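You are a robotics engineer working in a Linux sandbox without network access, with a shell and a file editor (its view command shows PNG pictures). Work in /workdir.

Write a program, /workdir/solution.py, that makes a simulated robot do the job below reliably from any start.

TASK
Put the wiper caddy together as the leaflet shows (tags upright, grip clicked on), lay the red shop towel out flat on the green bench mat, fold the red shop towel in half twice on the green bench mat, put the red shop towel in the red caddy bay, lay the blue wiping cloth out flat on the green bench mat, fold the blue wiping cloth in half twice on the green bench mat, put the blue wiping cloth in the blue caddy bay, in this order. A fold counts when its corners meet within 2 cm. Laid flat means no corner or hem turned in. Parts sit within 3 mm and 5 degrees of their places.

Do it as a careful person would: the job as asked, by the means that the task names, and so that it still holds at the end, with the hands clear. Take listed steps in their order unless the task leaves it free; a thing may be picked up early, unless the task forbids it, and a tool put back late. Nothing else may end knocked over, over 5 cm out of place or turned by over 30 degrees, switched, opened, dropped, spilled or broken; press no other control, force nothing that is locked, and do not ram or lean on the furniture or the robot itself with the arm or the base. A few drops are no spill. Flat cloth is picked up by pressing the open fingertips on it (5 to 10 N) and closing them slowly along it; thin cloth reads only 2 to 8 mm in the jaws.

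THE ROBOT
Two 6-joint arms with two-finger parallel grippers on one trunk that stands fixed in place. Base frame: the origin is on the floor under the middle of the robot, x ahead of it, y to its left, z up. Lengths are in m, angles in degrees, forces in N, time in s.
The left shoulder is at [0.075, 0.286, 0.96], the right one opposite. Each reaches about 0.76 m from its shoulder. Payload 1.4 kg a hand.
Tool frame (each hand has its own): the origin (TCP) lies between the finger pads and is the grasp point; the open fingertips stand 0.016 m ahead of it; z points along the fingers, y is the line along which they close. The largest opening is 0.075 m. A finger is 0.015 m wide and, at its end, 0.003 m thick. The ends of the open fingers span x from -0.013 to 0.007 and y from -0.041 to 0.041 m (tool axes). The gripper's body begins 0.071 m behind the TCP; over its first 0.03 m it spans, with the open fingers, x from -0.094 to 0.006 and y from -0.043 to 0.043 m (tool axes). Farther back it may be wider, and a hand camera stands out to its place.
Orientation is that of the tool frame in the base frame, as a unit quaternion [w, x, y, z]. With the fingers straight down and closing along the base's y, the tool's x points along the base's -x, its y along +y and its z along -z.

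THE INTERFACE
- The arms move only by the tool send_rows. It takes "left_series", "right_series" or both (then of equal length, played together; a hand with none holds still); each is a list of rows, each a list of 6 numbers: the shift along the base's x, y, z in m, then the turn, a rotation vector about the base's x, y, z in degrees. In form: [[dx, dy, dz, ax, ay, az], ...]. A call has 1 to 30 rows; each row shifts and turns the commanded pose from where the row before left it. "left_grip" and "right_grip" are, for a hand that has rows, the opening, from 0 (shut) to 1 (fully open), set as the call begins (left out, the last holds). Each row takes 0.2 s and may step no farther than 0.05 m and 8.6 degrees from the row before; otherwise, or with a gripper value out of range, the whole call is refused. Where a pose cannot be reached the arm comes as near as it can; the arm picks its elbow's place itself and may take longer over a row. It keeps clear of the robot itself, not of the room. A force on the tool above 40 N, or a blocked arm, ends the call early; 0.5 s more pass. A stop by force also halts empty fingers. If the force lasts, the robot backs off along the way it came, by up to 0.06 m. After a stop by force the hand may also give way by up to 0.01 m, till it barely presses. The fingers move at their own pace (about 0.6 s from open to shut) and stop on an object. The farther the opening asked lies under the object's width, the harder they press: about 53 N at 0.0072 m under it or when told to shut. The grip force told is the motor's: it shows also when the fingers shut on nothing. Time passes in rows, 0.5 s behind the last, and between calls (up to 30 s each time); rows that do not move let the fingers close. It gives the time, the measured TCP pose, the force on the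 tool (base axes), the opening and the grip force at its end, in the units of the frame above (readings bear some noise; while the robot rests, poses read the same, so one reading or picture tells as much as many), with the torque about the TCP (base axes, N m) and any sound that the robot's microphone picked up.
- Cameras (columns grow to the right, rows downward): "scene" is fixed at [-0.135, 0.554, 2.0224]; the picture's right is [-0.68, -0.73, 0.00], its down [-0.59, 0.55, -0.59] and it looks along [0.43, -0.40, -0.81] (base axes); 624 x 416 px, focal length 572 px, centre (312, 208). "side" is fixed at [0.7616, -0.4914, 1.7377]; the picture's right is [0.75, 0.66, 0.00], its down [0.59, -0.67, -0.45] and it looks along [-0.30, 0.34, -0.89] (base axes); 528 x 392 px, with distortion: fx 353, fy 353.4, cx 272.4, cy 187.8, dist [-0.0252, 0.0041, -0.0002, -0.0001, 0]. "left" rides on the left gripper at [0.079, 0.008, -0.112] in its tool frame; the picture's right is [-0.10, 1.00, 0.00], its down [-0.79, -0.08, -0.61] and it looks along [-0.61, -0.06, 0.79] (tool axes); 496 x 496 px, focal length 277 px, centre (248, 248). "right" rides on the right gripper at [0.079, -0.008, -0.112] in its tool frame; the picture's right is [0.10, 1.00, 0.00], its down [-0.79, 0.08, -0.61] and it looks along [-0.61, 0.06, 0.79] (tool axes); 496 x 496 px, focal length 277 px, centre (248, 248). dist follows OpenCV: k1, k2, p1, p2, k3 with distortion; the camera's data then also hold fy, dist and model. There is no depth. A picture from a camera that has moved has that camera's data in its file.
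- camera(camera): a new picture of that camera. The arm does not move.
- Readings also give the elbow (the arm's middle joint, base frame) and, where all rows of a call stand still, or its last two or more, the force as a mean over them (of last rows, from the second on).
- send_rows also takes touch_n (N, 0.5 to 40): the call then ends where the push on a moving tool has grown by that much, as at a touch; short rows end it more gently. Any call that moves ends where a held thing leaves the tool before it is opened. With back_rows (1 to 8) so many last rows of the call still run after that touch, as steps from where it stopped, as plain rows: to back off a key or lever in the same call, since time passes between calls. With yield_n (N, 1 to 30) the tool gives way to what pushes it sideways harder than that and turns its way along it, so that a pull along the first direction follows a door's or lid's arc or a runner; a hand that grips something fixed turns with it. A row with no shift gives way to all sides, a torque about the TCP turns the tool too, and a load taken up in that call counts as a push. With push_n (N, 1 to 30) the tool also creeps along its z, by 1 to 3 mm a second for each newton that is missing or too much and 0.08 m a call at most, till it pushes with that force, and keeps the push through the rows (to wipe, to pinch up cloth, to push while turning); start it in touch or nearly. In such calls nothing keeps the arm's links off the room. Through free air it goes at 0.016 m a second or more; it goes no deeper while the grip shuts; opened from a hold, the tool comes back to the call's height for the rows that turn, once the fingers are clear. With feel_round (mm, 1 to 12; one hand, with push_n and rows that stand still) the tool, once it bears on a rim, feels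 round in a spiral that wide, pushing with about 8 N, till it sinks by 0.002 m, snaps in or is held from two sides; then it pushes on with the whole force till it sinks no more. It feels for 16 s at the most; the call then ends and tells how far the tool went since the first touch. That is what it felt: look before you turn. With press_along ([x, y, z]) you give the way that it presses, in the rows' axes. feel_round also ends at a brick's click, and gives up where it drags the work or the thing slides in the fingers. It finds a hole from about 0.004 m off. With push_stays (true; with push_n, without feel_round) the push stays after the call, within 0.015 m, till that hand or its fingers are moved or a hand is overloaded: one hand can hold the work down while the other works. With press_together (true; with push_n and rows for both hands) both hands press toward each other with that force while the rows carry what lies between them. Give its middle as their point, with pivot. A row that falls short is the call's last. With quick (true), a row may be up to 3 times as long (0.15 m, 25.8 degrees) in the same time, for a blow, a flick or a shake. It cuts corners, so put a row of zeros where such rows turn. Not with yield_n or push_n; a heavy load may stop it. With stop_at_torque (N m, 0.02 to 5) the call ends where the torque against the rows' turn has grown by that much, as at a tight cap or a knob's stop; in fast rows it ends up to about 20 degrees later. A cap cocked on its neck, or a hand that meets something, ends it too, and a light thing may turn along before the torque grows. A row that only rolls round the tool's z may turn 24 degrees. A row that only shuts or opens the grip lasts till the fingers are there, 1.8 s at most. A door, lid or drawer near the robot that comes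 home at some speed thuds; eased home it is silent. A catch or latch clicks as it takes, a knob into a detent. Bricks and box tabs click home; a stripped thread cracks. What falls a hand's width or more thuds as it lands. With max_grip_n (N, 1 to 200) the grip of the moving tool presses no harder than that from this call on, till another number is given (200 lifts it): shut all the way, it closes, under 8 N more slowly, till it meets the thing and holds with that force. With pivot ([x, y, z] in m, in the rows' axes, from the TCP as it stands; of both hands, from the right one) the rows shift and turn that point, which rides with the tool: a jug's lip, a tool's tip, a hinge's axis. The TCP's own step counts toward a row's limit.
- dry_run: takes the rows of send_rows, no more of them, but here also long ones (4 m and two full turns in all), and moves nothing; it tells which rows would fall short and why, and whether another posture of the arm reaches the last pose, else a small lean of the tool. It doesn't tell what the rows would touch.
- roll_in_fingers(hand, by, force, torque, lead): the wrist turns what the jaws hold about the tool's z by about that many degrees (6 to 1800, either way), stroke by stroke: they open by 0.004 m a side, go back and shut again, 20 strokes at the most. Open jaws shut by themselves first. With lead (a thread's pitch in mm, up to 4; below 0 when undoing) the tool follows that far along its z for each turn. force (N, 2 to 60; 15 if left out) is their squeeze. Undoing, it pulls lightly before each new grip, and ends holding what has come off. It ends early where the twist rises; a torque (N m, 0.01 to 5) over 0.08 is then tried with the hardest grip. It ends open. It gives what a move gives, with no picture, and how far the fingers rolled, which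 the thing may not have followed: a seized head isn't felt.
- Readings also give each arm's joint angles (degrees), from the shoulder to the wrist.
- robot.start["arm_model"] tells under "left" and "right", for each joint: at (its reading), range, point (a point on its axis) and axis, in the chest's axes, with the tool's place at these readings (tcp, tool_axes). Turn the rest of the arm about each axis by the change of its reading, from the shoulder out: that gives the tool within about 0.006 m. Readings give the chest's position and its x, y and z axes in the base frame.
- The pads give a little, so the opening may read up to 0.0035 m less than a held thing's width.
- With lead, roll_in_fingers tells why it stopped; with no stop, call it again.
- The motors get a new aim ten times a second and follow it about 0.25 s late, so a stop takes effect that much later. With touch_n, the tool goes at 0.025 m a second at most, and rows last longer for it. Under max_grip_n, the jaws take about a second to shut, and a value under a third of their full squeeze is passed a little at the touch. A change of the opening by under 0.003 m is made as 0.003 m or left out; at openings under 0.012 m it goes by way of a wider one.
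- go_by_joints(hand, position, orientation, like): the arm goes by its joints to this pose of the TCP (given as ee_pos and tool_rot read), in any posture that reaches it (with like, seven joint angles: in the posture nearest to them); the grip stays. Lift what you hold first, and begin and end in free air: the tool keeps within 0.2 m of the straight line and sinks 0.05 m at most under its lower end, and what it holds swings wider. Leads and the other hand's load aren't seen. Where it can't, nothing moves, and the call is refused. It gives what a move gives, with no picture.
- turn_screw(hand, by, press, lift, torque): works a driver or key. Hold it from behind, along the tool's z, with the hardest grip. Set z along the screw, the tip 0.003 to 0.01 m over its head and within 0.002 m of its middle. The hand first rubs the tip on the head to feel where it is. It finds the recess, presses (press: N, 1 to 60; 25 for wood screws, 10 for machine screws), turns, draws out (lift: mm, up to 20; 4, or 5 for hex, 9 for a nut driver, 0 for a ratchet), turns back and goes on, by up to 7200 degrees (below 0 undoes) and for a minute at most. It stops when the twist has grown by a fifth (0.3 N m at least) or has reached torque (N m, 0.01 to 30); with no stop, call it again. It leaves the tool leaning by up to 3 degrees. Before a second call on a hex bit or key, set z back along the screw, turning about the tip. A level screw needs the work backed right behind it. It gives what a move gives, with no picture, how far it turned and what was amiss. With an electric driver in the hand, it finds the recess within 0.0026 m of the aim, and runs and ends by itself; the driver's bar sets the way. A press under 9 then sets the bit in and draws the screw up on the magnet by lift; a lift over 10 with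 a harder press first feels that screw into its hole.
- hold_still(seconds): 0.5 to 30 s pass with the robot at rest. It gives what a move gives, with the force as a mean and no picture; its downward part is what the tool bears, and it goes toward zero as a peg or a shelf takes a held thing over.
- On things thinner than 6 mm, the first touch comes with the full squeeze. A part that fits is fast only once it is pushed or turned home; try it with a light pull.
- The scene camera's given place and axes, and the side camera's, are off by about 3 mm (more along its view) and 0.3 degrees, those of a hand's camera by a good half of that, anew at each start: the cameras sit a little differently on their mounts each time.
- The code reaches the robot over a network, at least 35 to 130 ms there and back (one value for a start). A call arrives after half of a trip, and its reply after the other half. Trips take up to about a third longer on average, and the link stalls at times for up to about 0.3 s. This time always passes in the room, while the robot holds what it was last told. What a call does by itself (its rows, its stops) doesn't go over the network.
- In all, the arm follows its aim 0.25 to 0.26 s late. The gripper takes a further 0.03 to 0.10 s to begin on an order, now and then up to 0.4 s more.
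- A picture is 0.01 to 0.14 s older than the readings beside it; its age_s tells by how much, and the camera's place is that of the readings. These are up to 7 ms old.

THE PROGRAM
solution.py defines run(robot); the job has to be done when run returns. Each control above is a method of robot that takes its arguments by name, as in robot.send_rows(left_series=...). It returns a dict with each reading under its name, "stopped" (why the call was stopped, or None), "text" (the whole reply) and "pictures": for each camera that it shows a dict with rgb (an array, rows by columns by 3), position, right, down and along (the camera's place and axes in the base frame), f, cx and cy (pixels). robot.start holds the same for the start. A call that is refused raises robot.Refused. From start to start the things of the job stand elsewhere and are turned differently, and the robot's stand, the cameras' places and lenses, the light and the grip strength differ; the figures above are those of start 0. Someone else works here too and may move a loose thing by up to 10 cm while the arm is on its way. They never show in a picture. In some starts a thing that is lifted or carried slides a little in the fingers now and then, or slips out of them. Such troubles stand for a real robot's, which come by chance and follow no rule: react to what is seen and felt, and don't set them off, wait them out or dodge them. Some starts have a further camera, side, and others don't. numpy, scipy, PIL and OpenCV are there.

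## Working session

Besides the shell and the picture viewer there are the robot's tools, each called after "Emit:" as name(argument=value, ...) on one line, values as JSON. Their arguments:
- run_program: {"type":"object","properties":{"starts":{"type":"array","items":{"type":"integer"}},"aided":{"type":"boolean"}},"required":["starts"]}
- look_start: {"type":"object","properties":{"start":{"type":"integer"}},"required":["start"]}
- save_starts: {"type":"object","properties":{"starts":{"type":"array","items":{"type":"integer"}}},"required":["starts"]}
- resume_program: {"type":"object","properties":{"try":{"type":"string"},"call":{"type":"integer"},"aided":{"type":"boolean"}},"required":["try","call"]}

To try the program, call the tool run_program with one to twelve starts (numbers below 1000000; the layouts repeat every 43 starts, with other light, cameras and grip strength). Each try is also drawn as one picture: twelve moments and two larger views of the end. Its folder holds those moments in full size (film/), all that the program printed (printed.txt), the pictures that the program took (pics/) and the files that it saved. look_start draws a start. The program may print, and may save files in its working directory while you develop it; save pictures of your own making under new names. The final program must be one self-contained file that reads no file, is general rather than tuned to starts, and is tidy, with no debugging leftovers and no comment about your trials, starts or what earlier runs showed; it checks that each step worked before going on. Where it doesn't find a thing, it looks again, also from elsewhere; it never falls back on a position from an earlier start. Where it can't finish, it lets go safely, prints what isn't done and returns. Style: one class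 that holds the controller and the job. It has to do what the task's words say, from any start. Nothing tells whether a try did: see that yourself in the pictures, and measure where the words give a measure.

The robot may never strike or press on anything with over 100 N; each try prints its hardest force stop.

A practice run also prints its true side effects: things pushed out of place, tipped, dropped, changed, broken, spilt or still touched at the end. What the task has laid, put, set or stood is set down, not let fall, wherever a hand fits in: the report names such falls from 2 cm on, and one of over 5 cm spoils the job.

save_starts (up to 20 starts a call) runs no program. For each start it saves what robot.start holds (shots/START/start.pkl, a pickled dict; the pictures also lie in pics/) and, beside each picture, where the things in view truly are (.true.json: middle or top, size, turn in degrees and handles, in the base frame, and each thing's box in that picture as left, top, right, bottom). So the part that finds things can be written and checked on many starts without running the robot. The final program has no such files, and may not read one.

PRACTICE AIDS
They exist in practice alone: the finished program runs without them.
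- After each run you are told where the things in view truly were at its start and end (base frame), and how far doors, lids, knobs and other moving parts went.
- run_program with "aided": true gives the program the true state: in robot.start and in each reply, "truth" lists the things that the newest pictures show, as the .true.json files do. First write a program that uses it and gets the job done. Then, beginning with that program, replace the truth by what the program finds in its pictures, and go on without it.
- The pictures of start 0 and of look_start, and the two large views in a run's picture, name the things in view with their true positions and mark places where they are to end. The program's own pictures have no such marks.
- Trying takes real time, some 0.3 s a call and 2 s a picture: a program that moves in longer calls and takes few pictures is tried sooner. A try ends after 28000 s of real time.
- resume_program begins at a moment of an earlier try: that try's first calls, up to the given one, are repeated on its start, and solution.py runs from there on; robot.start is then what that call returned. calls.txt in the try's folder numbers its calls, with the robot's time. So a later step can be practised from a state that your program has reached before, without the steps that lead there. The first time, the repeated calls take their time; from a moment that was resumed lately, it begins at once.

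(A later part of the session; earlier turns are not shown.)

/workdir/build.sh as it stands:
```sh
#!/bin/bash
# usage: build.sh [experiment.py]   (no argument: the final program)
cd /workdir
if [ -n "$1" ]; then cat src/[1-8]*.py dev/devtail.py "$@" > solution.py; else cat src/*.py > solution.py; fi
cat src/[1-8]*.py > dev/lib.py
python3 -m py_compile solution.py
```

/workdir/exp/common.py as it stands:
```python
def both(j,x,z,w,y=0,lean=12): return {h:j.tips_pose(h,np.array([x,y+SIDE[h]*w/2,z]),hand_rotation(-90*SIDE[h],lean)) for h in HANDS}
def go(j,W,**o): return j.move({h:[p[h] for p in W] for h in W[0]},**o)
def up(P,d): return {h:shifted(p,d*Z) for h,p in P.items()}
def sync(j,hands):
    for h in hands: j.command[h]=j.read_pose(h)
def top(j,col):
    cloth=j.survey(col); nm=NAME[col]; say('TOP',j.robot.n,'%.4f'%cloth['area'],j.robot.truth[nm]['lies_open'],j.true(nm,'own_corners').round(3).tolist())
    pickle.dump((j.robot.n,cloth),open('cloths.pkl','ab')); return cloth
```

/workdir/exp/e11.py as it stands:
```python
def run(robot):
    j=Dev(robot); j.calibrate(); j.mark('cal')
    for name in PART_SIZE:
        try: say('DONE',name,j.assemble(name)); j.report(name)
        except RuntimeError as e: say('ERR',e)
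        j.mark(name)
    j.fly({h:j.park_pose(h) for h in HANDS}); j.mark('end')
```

```bash
cd /workdir && ./build.sh exp/common.py exp/e11.py && cat src/40_cloth.py exp/e9.py && cat dev/logbot.py
```

```text
    # ------------------------------------------------------------ finding and pinching cloth

    def survey(self, colour):
        """The shape of a cloth on the mat, from both hands' cameras."""
        self.move({hand: self.within_reach(hand, (np.array([-0.13, 0.13 * SIDE[hand], 0.33]),
                                                  hand_rotation(-20 * SIDE[hand])), 4.0) for hand in HANDS},
                  openings=dict.fromkeys(HANDS, 0.0))
        return self.whole_cloth(colour, [self.look(hand) for hand in HANDS])

    def whole_cloth(self, colour, views):
        """The cloth's shape, with further looks at whatever part of it the views miss."""
        places = [(-0.08, 0.33), (0.17, 0.33), (0.0, 0.0), (0.05, 0.45), (0.2, 0.1)]
        for _ in range(5):
            cloth = cloth_shape(colour, views)
            if cloth and len(cloth['unseen']) < 4:
                break
            place = cloth['unseen'][len(cloth['unseen']) // 2] if cloth else places.pop(0)
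            if cloth:
                place = place + 0.3 * (cloth['middle'] - place)
            hand = 'left' if place[1] > -0.02 else 'right'
            self.move({hand: self.view_pose(hand, at_height(place, 0), 0.4), OTHER[hand]: self.park_pose(OTHER[hand])})
            views.append(self.look(hand))
        return cloth_shape(colour, views)

    def pinch_options(self, hand, cloth, target, width, yaw=None):
        """Poses with both fingertips level on the cloth near the target, best first, each with its cost."""
        options = []
        first = self.bearing(hand, at_height(target, 0)) if yaw is None else yaw
        for off in range(-165, 181, 15):
            spot = pinch_spot(cloth, target, first + off, width)
            cost = length(spot - target) / 0.012 + abs(off) / 120 + (0 if yaw is None else abs(wrap(off, 180)) / 20)
            for lean in range(-10, 51, 10):
                rotation = hand_rotation(first + off, lean)
                pose = at_height(spot, self.touch_height(rotation)) - FINGERTIP * rotation[:, 2], rotation
                if arm_joints(hand, compose(self.bench, pose))[1] > -0.2:
                    room = self.room(hand, pose)
                    if room > 3 and self.trunk_gap(hand, pose) > 0.035:
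                        options.append((cost + (lean / 22) ** 2 + max(0, 12 - room) / 10, pose))
        return sorted(options, key=lambda option: option[0])

    @staticmethod
    def touch_height(rotation):
        """The height of the fingertips' middle when their lowest edge lies on the cloth."""
        return CLOTH_TOP + max(-0.007 * rotation[2, 0], 0.013 * rotation[2, 0])

    def pinch_pair(self, cloth, targets, width, yaws):
        """The best poses for both hands to pinch near their targets with the arms apart, and their cost."""
        choices = [[(cost, pose, self.balls(hand, pose)) for cost, pose in
                    self.pinch_options(hand, cloth, targets[hand], width, yaws[hand])[:45]] for hand in HANDS]
        for left, right in sorted(itertools.product(*choices), key=lambda pair: pair[0][0] + pair[1][0]):
            if ball_gap(left[2], right[2]) > 0.03:
                return {'left': left[1], 'right': right[1]}, left[0] + right[0]
        return None, np.inf

    def holds_cloth(self, hands):
        return all(self.opening(hand) > 0.0008 for hand in hands)

    def press(self, poses, force):
        """Set the fingertips down at the poses and press on the bench."""
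        trail = {hand: self.aim(hand)[0] - self.pose(hand)[0] for hand in poses}
        return self.move({hand: [shifted(pose, trail[hand]), shifted(self.pushing(hand, pose, -force * Z), trail[hand])]
                          for hand, pose in poses.items()}, speed=0.035)

    def pinch(self, poses, width):
        """Press the open fingertips on the cloth and close them; tells whether every hand has caught it."""
        height = max(0.1, min(self.pose(hand)[0][2] for hand in poses) - 0.18)
        route = {hand: [shifted(pose, height * Z), shifted(pose, 0.012 * Z)] for hand, pose in poses.items()}
        for attempt in range(3):
            if not self.move(route, openings=dict.fromkeys(route, width + 0.006 * attempt), max_grip_n=200):
                return False
            self.press({hand: poses[hand] for hand in route}, self.force)
            self.set_fingers(dict.fromkeys(route, 0.0), max_grip_n=self.squeeze)
            route = {hand: [shifted(pose, rise * Z) for rise in (0.02, 0.03, 0.012)]
                     for hand, pose in poses.items() if not self.holds_cloth([hand])}
            if not route:
                break
            self.move({hand: path[0] for hand, path in route.items()})
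        self.move({hand: shifted(pose, 0.03 * Z) for hand, pose in poses.items()}, speed=0.1)
        return self.holds_cloth(poses)

    def let_go(self, hands, width=0.03):
        self.set_fingers(dict.fromkeys(hands, width))
        self.shift(hands, 0.08 * Z)
def draw_out(j,cloth,rng):
    h='left' if cloth['middle'][1]>0.08 else rng.choice(HANDS); W=0.05; best=None
    for c in cloth['corners']:
        o=j.pinch_options(h,cloth,c['point']+0.02*c['inward'],W)
        if o:
            sc=length(c['point']-cloth['middle'])+0.06*corner_merit(c)-0.012*o[0][0]+rng.normal(0,0.01)
            if best is None or sc>best[0]: best=sc,o[0][1],c
    j.park(OTHER[h]); P={h:best[1]}; c=best[2]
    pickle.dump((j.robot.n-1,P),open('plans.pkl','ab'))
    ok=j.pinch(P,W); j.picture(h); say('PINCH1',ok,j.opening(h))
    if not ok: j.shift([h],0.1*Z); return False
    j.move({h:[j.reach_down(h,at_height(0.6*cloth['middle']+0.4*c['point'],0.40)),j.reach_down(h,[0.0,-0.13*SIDE[h],0.41]),j.reach_down(h,[-0.0,0.12*SIDE[h],0.06]),j.reach_down(h,[-0.0,0.16*SIDE[h],0.026])]},speed=0.2)
    j.let_go([h],0.05); j.held=[j.tips(h)[:2]]; return True
def hem(j,cloth,rng,V):
    best=None; W=0.036; H={'X':0.013,'P':0.010,'D':0.022,'C':0.008}[V]; tilt=rng.choice([0,2.5]); sweep=rng.choice([0,1]) if V in 'X' else 1
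    fresh=lambda c: 0.45 if any(length(c['point']-p)<0.07 for p in j.held) else 1
    hems=sorted([(m*fresh(a)*fresh(b),a,b) for m,a,b in likely_hems(cloth)],key=lambda t:-t[0])
    for score,a,b in hems[:5]:
        if best and score<best[0]: break
        for l,r in ((a,b),(b,a)):
            if abs(wrap(heading(l['point']-r['point'])-90))>100: continue
            u=unit(r['point']-l['point']); n=np.array([-u[1],u[0]]); n*=np.sign(n@(cloth['middle']-l['point']))
            T={}; Yw={}
            for h,c,e in (('left',l,u),('right',r,-u)):
                T[h]=c['point']+{'X':0.015*c['inward']+(W/2+H-0.01)*e,'P':0.018*c['inward']+(W/2+H-0.013)*n,'D':(W/2+H)*c['inward'],'C':0.036*c['inward']}[V]
                y={'X':heading(n),'P':heading(e),'D':heading(e-n),'C':heading(e+n)}[V]; bb=j.bearing(h,at_height(T[h],0))
                Yw[h]=y if V=='P' else bb+wrap(y-bb,180)
            P,cost=j.pinch_pair(cloth,T,W,Yw)
            if P and (best is None or score/(1+0.1*cost)>best[0]): best=(score/(1+0.1*cost),P,l,r,cost,np.sign(cross(n,u)))
    if best is None: say('NO PAIR'); return draw_out(j,cloth,rng)
    _,P,l,r,cost,way=best
    say('PAIR',best[0],cost,way,[(c['point'],int(c['angle']),c['runs']) for c in (l,r)],[j.wrist_state(h,P[h]).round() for h in HANDS])
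    pickle.dump((j.robot.n,P),open('plans.pkl','ab')); before=j.robot.truth[j.nm]['lies_open']
    ok=j.pinch(P,W); say('PINCH2',ok,[j.opening(h) for h in HANDS])
    if not ok:
        j.shift(HANDS,-0.022*Z,speed=0.06); j.let_go(HANDS,W); return False
    line=j.tips('left')-j.tips('right'); w=min(length(line),0.3); rot=wrap(90-heading(line))
    yaws={h:np.clip(j.wrist_state(h,P[h])[3]+rot,-28*SIDE[h]-85,-28*SIDE[h]+85) for h in HANDS}
    def one(h,x,z,w):
        p=np.array([x*way,SIDE[h]*w/2+max(0,length(line)-0.25)/2,z])
        for lean in range(10 if abs(yaws[h])>60 and yaws[h]*SIDE[h]<0 else 0,-31,-5):
            pose=j.tips_pose(h,p,hand_rotation(yaws[h],lean))
            if j.trunk_gap(h,pose)>0.035: break
        return pose
    def both(x,z,w): return {h:one(h,x,z,w) for h in HANDS}
    go(j,[{h:shifted(j.aim(h),0.08*Z) for h in HANDS},both(-0.05,0.32,w)])
    for k in range(5):
        w+=0.025; go(j,[both(-0.05,0.32,w)],speed=0.1); got=length(j.tips('left')-j.tips('right')); say('WIDTH',w,got)
        if w-got>0.015 or w>0.3: break
    w=got+j.tense
    say(j.true(j.nm,'own_corners').round(3).tolist())
    if not j.holds_cloth(HANDS): say('LOST')
    out={}
    for h in HANDS:
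        d=toward(yaws[h]+90); out[h]=d*np.sign(d@[way,SIDE[h],0])*(V!='C')
    flap=0.012+np.mean([abs(o[0]) for o in out.values()])*W+0.015*(V=='C')
    drop=CLOTH_SIDE-flap; end=CLOTH_SIDE/2-flap; back={'X':0,'P':0.03,'D':0.025,'C':0.015}[V]
    go(j,[both(-0.15,0.29,w),both(-0.15,drop+0.02,w),both(-0.10,drop-0.02,w),both(end+back-0.03,0.04+back,w),both(end+back,0.02+back,w)],speed=0.18)
    for h in HANDS: j.picture(h)
    E=both(end,0.005,w if V=='P' else got-0.012*sweep)
    def pressed(d): return {h:j.pushing(h,nudged(p,np.r_[d*out[h],np.radians(tilt)*np.cross(Z,out[h])],carried(p,FINGERTIP*Z)),-j.f2*Z) for h,p in E.items()}
    go(j,[up(E,0.002),pressed(0)],speed=0.04)
    go(j,[pressed(W/2+0.014)],speed=0.07,openings=dict.fromkeys(HANDS,W+0.004),max_grip_n=200)
    for h in HANDS: j.picture(h)
    j.held=[j.tips(h)[:2]+0.03*out[h][:2] for h in HANDS]
    go(j,[{h:(at_height(j.pose(h)[0],z),E[h][1]) for h in HANDS} for z in (0.035,0.11)])
    say('LAID',j.robot.n,V,sweep,tilt,way,before,j.robot.truth[j.nm]['lies_open'])
    return True
def square(cloth):
    b=cv2.boxPoints(cv2.minAreaRect(cloth['outline'].astype(np.float32))).astype(float); m=(b+np.roll(b,1,0))/2
    return m[m[:,1].argmax()],m[m[:,1].argmin()]
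def fold1(j,cloth):
    l,r=square(cloth); u=unit(r-l); W=0.04
    P,cost=j.pinch_pair(cloth,{'left':l+0.016*u,'right':r-0.016*u},W,{'left':heading(u),'right':heading(-u)})
    pickle.dump((j.robot.n,P),open('plans.pkl','ab'))
    ok=j.pinch(P,W); say('PINCHA',ok,[j.opening(h) for h in HANDS]); w=length(j.tips('left')-j.tips('right'))+0.012
    def B(x,z,roll=0): return {h:nudged(p,np.r_[0,0,0,0,-np.radians(roll),0],carried(p,FINGERTIP*Z)) for h,p in both(j,x,z,w).items()}
    go(j,[{h:shifted(j.aim(h),0.06*Z) for h in HANDS},B(0.0,0.17),B(0.11,0.15)],speed=0.12); say(j.true(j.nm,'own_corners').round(3).tolist())
    go(j,[B(0.07,0.105),B(-0.02,0.03,35),B(-0.05,0.012,40)],speed=0.12)
    j.set_fingers(dict.fromkeys(HANDS,0.014))
    go(j,[B(-0.08,0.025,40),B(-0.08,0.1,20)],speed=0.1)
def fold2(j,cloth,rng):
    l,r=square(cloth); u=unit(r-l); W=rng.choice([0.05,0.07]); j.force=rng.choice([8,16]); h='right'; j.park('left'); say('FOLD2',W,j.force)
    P={h:j.pinch_options(h,cloth,(l+r)/2+[0.005,0],W,heading(u)+90)[0][1]}
    pickle.dump((j.robot.n-1,P),open('plans.pkl','ab'))
    ok=j.pinch(P,W); say('PINCHB',ok,j.opening(h)); j.picture(h); p=j.tips(h)
    def B(y,z,roll=0): return {h:j.tips_pose(h,np.array([p[0],p[1]+y,z]),turn(X,roll)@hand_rotation(0))}
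    go(j,[B(0,0.17),B(0.09,0.15)],speed=0.1); say(j.true(j.nm,'own_corners').round(3).tolist())
    for n in j.fixed: j.picture(n)
    go(j,[B(0.05,0.10),B(-0.04,0.03,35),B(-0.07,0.016,40)],speed=0.1)
    j.set_fingers({h:0.02}); go(j,[B(-0.11,0.03,40),B(-0.11,0.12,20)],speed=0.1)
def run(robot):
    j=Dev(robot); j.calibrate(); j.set_fingers({'left':0.0}); j.mark('cal')
    s=int(os.getcwd().split('start')[-1]); col=('red','blue')[s%2]; j.nm=NAME[col]; rng=np.random.default_rng(s)
    j.force=7; j.squeeze=200; j.tense=0.012; j.f2=4.5; j.held=[]; V='XXDCXP'[s//2%6]; say('VAR',col,V)
    for k in range(3):
        if draw_out(j,j.whole_cloth(col,[]),rng): break
    for rep in range(9):
        cloth=top(j,col); j.mark('seen'); op=j.robot.truth[j.nm]['lies_open']
        if rep==8 or rep>=5 and op>=0.95-0.02*(rep-5): break
        hem(j,cloth,rng,V)
    if op>0.85 or 'mock' in os.getcwd():
        fold1(j,cloth); cloth=top(j,col); j.mark('fold1'); fold2(j,cloth,rng); top(j,col); j.mark('fold2')
import pickle,time,numpy as np,cv2,os
class Log:
    """dev wrapper: records every call"""
    def __init__(s,robot):
        s._r=robot; s.start=robot.start; s.Refused=robot.Refused; s.n=0; s.f=open('log.pkl','wb'); s.t0=time.time()
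        os.makedirs('im',exist_ok=True)
        s.truth={}
        s._rec('start',{},robot.start,0)
    def _rec(s,name,kw,r,dt):
        d=dict(r); P={}
        for c,p in (r.get('pictures') or {}).items():
            p=dict(p); fn='im/%04d_%s.png'%(s.n,c); cv2.imwrite(fn,p.pop('rgb')[...,::-1],[cv2.IMWRITE_PNG_COMPRESSION,1]); p['file']=fn; P[c]=p
        d['pictures']=P
        for t in r.get('truth') or []: s.truth[t['name']]=t
        pickle.dump((s.n,name,kw,d,dt),s.f); s.f.flush()
    def __getattr__(s,name):
        fn=getattr(s._r,name)
        def call(**kw):
            t=time.time(); s.n+=1
            r=fn(**kw); s._rec(name,kw,r,time.time()-t); return r
        return call
def load(run,pics=True):
    out=[]
    with open(run+'/log.pkl','rb') as f:
        while True:
            try: e=pickle.load(f)
            except Exception: break
            if pics:
                for p in e[3]['pictures'].values(): p['rgb']=cv2.imread(run+'/'+p['file'])[...,::-1].copy()
            out.append(e)
    return out
```

Emit:
run_program(starts=[8,9,0,1,3,19], aided=true)

```text
start 8: the program ran to its end; ended at 254 s after 218 calls; force stops 0; side effects: none; picture: runs/018_start8/film.png
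truly, at the start (base frame, m): divider middle [0.316, -0.516, 0.788], turned 8.0 degrees; red tag middle [0.477, -0.509, 0.781], turned 0.0 degrees; blue tag middle [0.571, -0.541, 0.781], turned 6.0 degrees; carry grip middle [0.58, -0.158, 0.753], turned 60.0 degrees; red shop towel middle [0.347, 0.328, 0.757], its own corners [[0.381, 0.34, 0.742], [0.442, 0.296, 0.762], [0.252, 0.266, 0.741], [0.276, 0.393, 0.742]], 28% lying open; green bench mat top [0.375, -0.05, 0.742], turned -90.0 degrees; red caddy bay top [0.318, -0.355, 0.744], turned -90.0 degrees; blue wiping cloth middle [0.556, 0.261, 0.759], its own corners [[0.481, 0.242, 0.741], [0.541, 0.163, 0.741], [0.58, 0.223, 0.791], [0.52, 0.379, 0.741]], 25% lying open; blue caddy bay top [0.512, -0.355, 0.744], turned -90.0 degrees; wiper caddy middle [0.415, -0.351, 0.765], turned -90.0 degrees; divider stand middle [0.316, -0.516, 0.753], turned 8.0 degrees; first tag stand middle [0.477, -0.509, 0.753], turned 0.0 degrees; second tag stand middle [0.571, -0.541, 0.753], turned 6.0 degrees
truly, at the end (base frame, m): divider middle [0.415, -0.356, 0.786], turned -90.0 degrees; red tag middle [0.315, -0.253, 0.779], turned 0.0 degrees; blue tag middle [0.514, -0.252, 0.779], turned 0.0 degrees; carry grip middle [0.58, -0.158, 0.753], turned 60.0 degrees; red shop towel middle [0.347, 0.328, 0.757], its own corners [[0.381, 0.34, 0.742], [0.442, 0.296, 0.762], [0.252, 0.266, 0.741], [0.276, 0.393, 0.742]], 28% lying open; green bench mat top [0.375, -0.05, 0.742], turned -90.0 degrees; red caddy bay top [0.318, -0.355, 0.744], turned -90.0 degrees; blue wiping cloth middle [0.556, 0.261, 0.759], its own corners [[0.481, 0.242, 0.741], [0.541, 0.163, 0.741], [0.58, 0.223, 0.791], [0.52, 0.379, 0.741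]], 25% lying open; blue caddy bay top [0.512, -0.355, 0.744], turned -90.0 degrees; divider stand middle [0.316, -0.514, 0.753], turned 7.0 degrees; wiper caddy middle [0.415, -0.351, 0.765], turned -90.0 degrees; first tag stand middle [0.477, -0.508, 0.753], turned 1.0 degrees; second tag stand middle [0.571, -0.54, 0.753], turned 7.0 degrees; orange lead middle [0.43, 0.725, 0.743]

start 9: the program ran to its end; ended at 284 s after 230 calls; force stops 0; side effects: none; picture: runs/018_start9/film.png
truly, at the start (base frame, m): divider middle [0.353, -0.455, 0.788], turned 7.0 degrees; red tag middle [0.507, -0.448, 0.781], turned 0.0 degrees; blue tag middle [0.71, -0.387, 0.781], turned -7.0 degrees; carry grip middle [0.61, -0.111, 0.754], turned 2.0 degrees; red shop towel middle [0.329, 0.327, 0.757], its own corners [[0.377, 0.343, 0.741], [0.405, 0.262, 0.745], [0.245, 0.348, 0.741], [0.301, 0.407, 0.746]], 25% lying open; green bench mat top [0.425, 0.0, 0.742], turned -90.0 degrees; red caddy bay top [0.368, -0.305, 0.744], turned -90.0 degrees; blue wiping cloth middle [0.581, 0.342, 0.757], its own corners [[0.519, 0.285, 0.741], [0.587, 0.246, 0.747], [0.606, 0.244, 0.766], [0.535, 0.442, 0.741]], 24% lying open; blue caddy bay top [0.562, -0.305, 0.744], turned -90.0 degrees; divider stand middle [0.353, -0.455, 0.753], turned 7.0 degrees; first tag stand middle [0.507, -0.448, 0.753], turned 0.0 degrees; wiper caddy middle [0.465, -0.301, 0.765], turned -90.0 degrees
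truly, at the end (base frame, m): divider middle [0.465, -0.305, 0.786], turned -90.0 degrees; red tag middle [0.361, -0.202, 0.791], turned 0.0 degrees; blue tag middle [0.565, -0.203, 0.779], turned 0.0 degrees; carry grip middle [0.61, -0.111, 0.754], turned 2.0 degrees; red shop towel middle [0.329, 0.327, 0.757], its own corners [[0.377, 0.343, 0.741], [0.405, 0.262, 0.745], [0.245, 0.348, 0.741], [0.301, 0.407, 0.746]], 25% lying open; green bench mat top [0.425, 0.0, 0.742], turned -90.0 degrees; red caddy bay top [0.368, -0.305, 0.744], turned -90.0 degrees; blue wiping cloth middle [0.581, 0.342, 0.757], its own corners [[0.519, 0.285, 0.741], [0.587, 0.246, 0.747], [0.606, 0.244, 0.766], [0.535, 0.442, 0.741]], 24% lying open; blue caddy bay top [0.562, -0.305, 0.744], turned -90.0 degrees; divider stand middle [0.352, -0.454, 0.753], turned 7.0 degrees; wiper caddy middle [0.465, -0.301, 0.765], turned -90.0 degrees; first tag stand middle [0.507, -0.446, 0.753], turned 0.0 degrees

start 0: the program ran to its end; ended at 282 s after 242 calls; force stops 0; side effects: none; picture: runs/018_start0/film.png
truly, at the start (base frame, m): divider middle [0.343, -0.488, 0.788], turned -26.0 degrees; red tag middle [0.505, -0.484, 0.781], turned -14.0 degrees; blue tag middle [0.684, -0.457, 0.781], turned 1.0 degrees; carry grip middle [0.725, -0.234, 0.753], turned 82.0 degrees; red shop towel middle [0.385, 0.367, 0.757], its own corners [[0.421, 0.393, 0.741], [0.484, 0.347, 0.751], [0.322, 0.344, 0.741], [0.343, 0.448, 0.748]], 26% lying open; green bench mat top [0.425, 0.0, 0.742], turned -90.0 degrees; red caddy bay top [0.368, -0.305, 0.744], turned -90.0 degrees; blue wiping cloth middle [0.598, 0.36, 0.759], its own corners [[0.52, 0.364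, 0.741], [0.518, 0.301, 0.741], [0.587, 0.279, 0.753], [0.63, 0.467, 0.741]], 23% lying open; blue caddy bay top [0.562, -0.305, 0.744], turned -90.0 degrees; divider stand middle [0.343, -0.488, 0.753], turned -26.0 degrees; first tag stand middle [0.505, -0.484, 0.753], turned -14.0 degrees; wiper caddy middle [0.465, -0.301, 0.765], turned -90.0 degrees
truly, at the end (base frame, m): divider middle [0.465, -0.305, 0.786], turned -90.0 degrees; red tag middle [0.365, -0.202, 0.779], turned 0.0 degrees; blue tag middle [0.564, -0.203, 0.779], turned 0.0 degrees; carry grip middle [0.725, -0.234, 0.753], turned 82.0 degrees; red shop towel middle [0.385, 0.367, 0.757], its own corners [[0.421, 0.393, 0.741], [0.484, 0.347, 0.751], [0.322, 0.344, 0.741], [0.343, 0.448, 0.748]], 26% lying open; green bench mat top [0.425, 0.0, 0.742], turned -90.0 degrees; red caddy bay top [0.368, -0.305, 0.744], turned -90.0 degrees; blue wiping cloth middle [0.598, 0.36, 0.759], its own corners [[0.52, 0.364, 0.741], [0.518, 0.301, 0.741], [0.587, 0.279, 0.753], [0.63, 0.467, 0.741]], 23% lying open; blue caddy bay top [0.562, -0.305, 0.744], turned -90.0 degrees; divider stand middle [0.343, -0.488, 0.753], turned -26.0 degrees; wiper caddy middle [0.465, -0.301, 0.765], turned -90.0 degrees; first tag stand middle [0.505, -0.483, 0.753], turned -14.0 degrees

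start 1: the program ran to its end; ended at 254 s after 209 calls; force stops 0; side effects: none; picture: runs/018_start1/film.png
truly, at the start (base frame, m): divider middle [0.368, -0.459, 0.788], turned -1.0 degrees; red tag middle [0.524, -0.501, 0.781], turned 30.0 degrees; blue tag middle [0.659, -0.488, 0.781], turned -4.0 degrees; carry grip middle [0.763, -0.277, 0.753], turned 112.0 degrees; red shop towel middle [0.36, 0.344, 0.76], its own corners [[0.394, 0.365, 0.741], [0.454, 0.318, 0.752], [0.294, 0.315, 0.741], [0.316, 0.417, 0.741]], 24% lying open; green bench mat top [0.425, 0.0, 0.742], turned -90.0 degrees; red caddy bay top [0.368, -0.305, 0.744], turned -90.0 degrees; blue wiping cloth middle [0.564, 0.319, 0.759], its own corners [[0.501, 0.311, 0.741], [0.533, 0.231, 0.744], [0.567, 0.224, 0.75], [0.559, 0.442, 0.741]], 22% lying open; blue caddy bay top [0.562, -0.305, 0.744], turned -90.0 degrees; divider stand middle [0.368, -0.459, 0.753], turned -1.0 degrees; first tag stand middle [0.524, -0.501, 0.753], turned 30.0 degrees; wiper caddy middle [0.465, -0.301, 0.765], turned -90.0 degrees
truly, at the end (base frame, m): divider middle [0.465, -0.306, 0.786], turned -90.0 degrees; red tag middle [0.454, -0.328, 0.774], turned 0.0 degrees; blue tag middle [0.565, -0.203, 0.779], turned 0.0 degrees; carry grip middle [0.763, -0.277, 0.753], turned 112.0 degrees; red shop towel middle [0.36, 0.344, 0.76], its own corners [[0.394, 0.365, 0.741], [0.454, 0.318, 0.752], [0.294, 0.315, 0.741], [0.316, 0.417, 0.741]], 24% lying open; green bench mat top [0.425, 0.0, 0.742], turned -90.0 degrees; red caddy bay top [0.368, -0.305, 0.744], turned -90.0 degrees; blue wiping cloth middle [0.564, 0.319, 0.759], its own corners [[0.501, 0.311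, 0.741], [0.533, 0.231, 0.744], [0.567, 0.224, 0.75], [0.559, 0.442, 0.741]], 22% lying open; blue caddy bay top [0.562, -0.305, 0.744], turned -90.0 degrees; divider stand middle [0.368, -0.457, 0.753], turned 0.0 degrees; wiper caddy middle [0.465, -0.301, 0.765], turned -90.0 degrees; first tag stand middle [0.521, -0.498, 0.753], turned 36.0 degrees

start 3: the program ran to its end; ended at 212 s after 236 calls; force stops 0; side effects: none; picture: runs/018_start3/film.png
truly, at the start (base frame, m): divider middle [0.36, -0.461, 0.788], turned -4.0 degrees; red tag middle [0.521, -0.457, 0.781], turned -16.0 degrees; blue tag middle [0.749, -0.404, 0.781], turned 30.0 degrees; carry grip middle [0.669, -0.062, 0.753], turned 90.0 degrees; red shop towel middle [0.381, 0.362, 0.757], its own corners [[0.43, 0.372, 0.741], [0.438, 0.295, 0.744], [0.29, 0.392, 0.741], [0.349, 0.449, 0.745]], 25% lying open; green bench mat top [0.425, 0.0, 0.742], turned -90.0 degrees; red caddy bay top [0.368, -0.305, 0.744], turned -90.0 degrees; blue wiping cloth middle [0.616, 0.372, 0.757], its own corners [[0.545, 0.348, 0.741], [0.612, 0.284, 0.742], [0.605, 0.264, 0.768], [0.583, 0.48, 0.741]], 23% lying open; blue caddy bay top [0.562, -0.305, 0.744], turned -90.0 degrees; divider stand middle [0.36, -0.461, 0.753], turned -4.0 degrees; first tag stand middle [0.521, -0.457, 0.753], turned -16.0 degrees; wiper caddy middle [0.465, -0.301, 0.765], turned -90.0 degrees
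truly, at the end (base frame, m): divider middle [0.465, -0.306, 0.786], turned -90.0 degrees; red tag middle [0.521, -0.457, 0.781], turned -16.0 degrees; blue tag middle [0.749, -0.404, 0.781], turned 30.0 degrees; carry grip middle [0.669, -0.062, 0.753], turned 90.0 degrees; red shop towel middle [0.381, 0.362, 0.757], its own corners [[0.43, 0.372, 0.741], [0.438, 0.295, 0.744], [0.29, 0.392, 0.741], [0.349, 0.449, 0.745]], 25% lying open; green bench mat top [0.425, 0.0, 0.742], turned -90.0 degrees; red caddy bay top [0.368, -0.305, 0.744], turned -90.0 degrees; blue wiping cloth middle [0.616, 0.372, 0.757], its own corners [[0.545, 0.348, 0.741], [0.612, 0.284, 0.742], [0.605, 0.264, 0.768], [0.583, 0.48, 0.741]], 23% lying open; blue caddy bay top [0.562, -0.305, 0.744], turned -90.0 degrees; divider stand middle [0.36, -0.461, 0.753], turned -4.0 degrees; wiper caddy middle [0.465, -0.301, 0.765], turned -90.0 degrees; first tag stand middle [0.521, -0.457, 0.753], turned -16.0 degrees

start 19: the program ran to its end; ended at 269 s after 230 calls; force stops 0; side effects: none; picture: runs/018_start19/film.png
truly, at the start (base frame, m): divider middle [0.359, -0.495, 0.788], turned -15.0 degrees; red tag middle [0.511, -0.503, 0.781], turned 9.0 degrees; blue tag middle [0.621, -0.5, 0.781], turned -18.0 degrees; carry grip middle [0.723, -0.252, 0.753], turned 149.0 degrees; red shop towel middle [0.368, 0.379, 0.76], its own corners [[0.397, 0.371, 0.741], [0.423, 0.304, 0.751], [0.291, 0.421, 0.741], [0.366, 0.458, 0.741]], 23% lying open; green bench mat top [0.425, 0.0, 0.742], turned -90.0 degrees; red caddy bay top [0.368, -0.305, 0.744], turned -90.0 degrees; blue wiping cloth middle [0.607, 0.29, 0.761], its own corners [[0.536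, 0.251, 0.741], [0.594, 0.199, 0.741], [0.589, 0.2, 0.749], [0.591, 0.415, 0.741]], 25% lying open; blue caddy bay top [0.562, -0.305, 0.744], turned -90.0 degrees; divider stand middle [0.359, -0.495, 0.753], turned -15.0 degrees; first tag stand middle [0.511, -0.503, 0.753], turned 9.0 degrees; wiper caddy middle [0.465, -0.301, 0.765], turned -90.0 degrees; second tag stand middle [0.621, -0.5, 0.753], turned -18.0 degrees; leaflet middle [0.753, 0.069, 0.873], turned -98.0 degrees
truly, at the end (base frame, m): divider middle [0.465, -0.305, 0.786], turned -90.0 degrees; red tag middle [0.365, -0.202, 0.779], turned 1.0 degrees; blue tag middle [0.565, -0.203, 0.779], turned 0.0 degrees; carry grip middle [0.723, -0.252, 0.753], turned 149.0 degrees; red shop towel middle [0.368, 0.379, 0.76], its own corners [[0.397, 0.371, 0.741], [0.423, 0.304, 0.751], [0.291, 0.421, 0.741], [0.366, 0.458, 0.741]], 23% lying open; green bench mat top [0.425, 0.0, 0.742], turned -90.0 degrees; red caddy bay top [0.368, -0.305, 0.744], turned -90.0 degrees; blue wiping cloth middle [0.607, 0.29, 0.761], its own corners [[0.536, 0.251, 0.741], [0.594, 0.199, 0.741], [0.589, 0.2, 0.749], [0.591, 0.415, 0.741]], 25% lying open; blue caddy bay top [0.562, -0.305, 0.744], turned -90.0 degrees; divider stand middle [0.359, -0.494, 0.753], turned -15.0 degrees; wiper caddy middle [0.465, -0.301, 0.765], turned -90.0 degrees; first tag stand middle [0.511, -0.5, 0.753], turned 9.0 degrees; second tag stand middle [0.622, -0.499, 0.753], turned -18.0 degrees
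```

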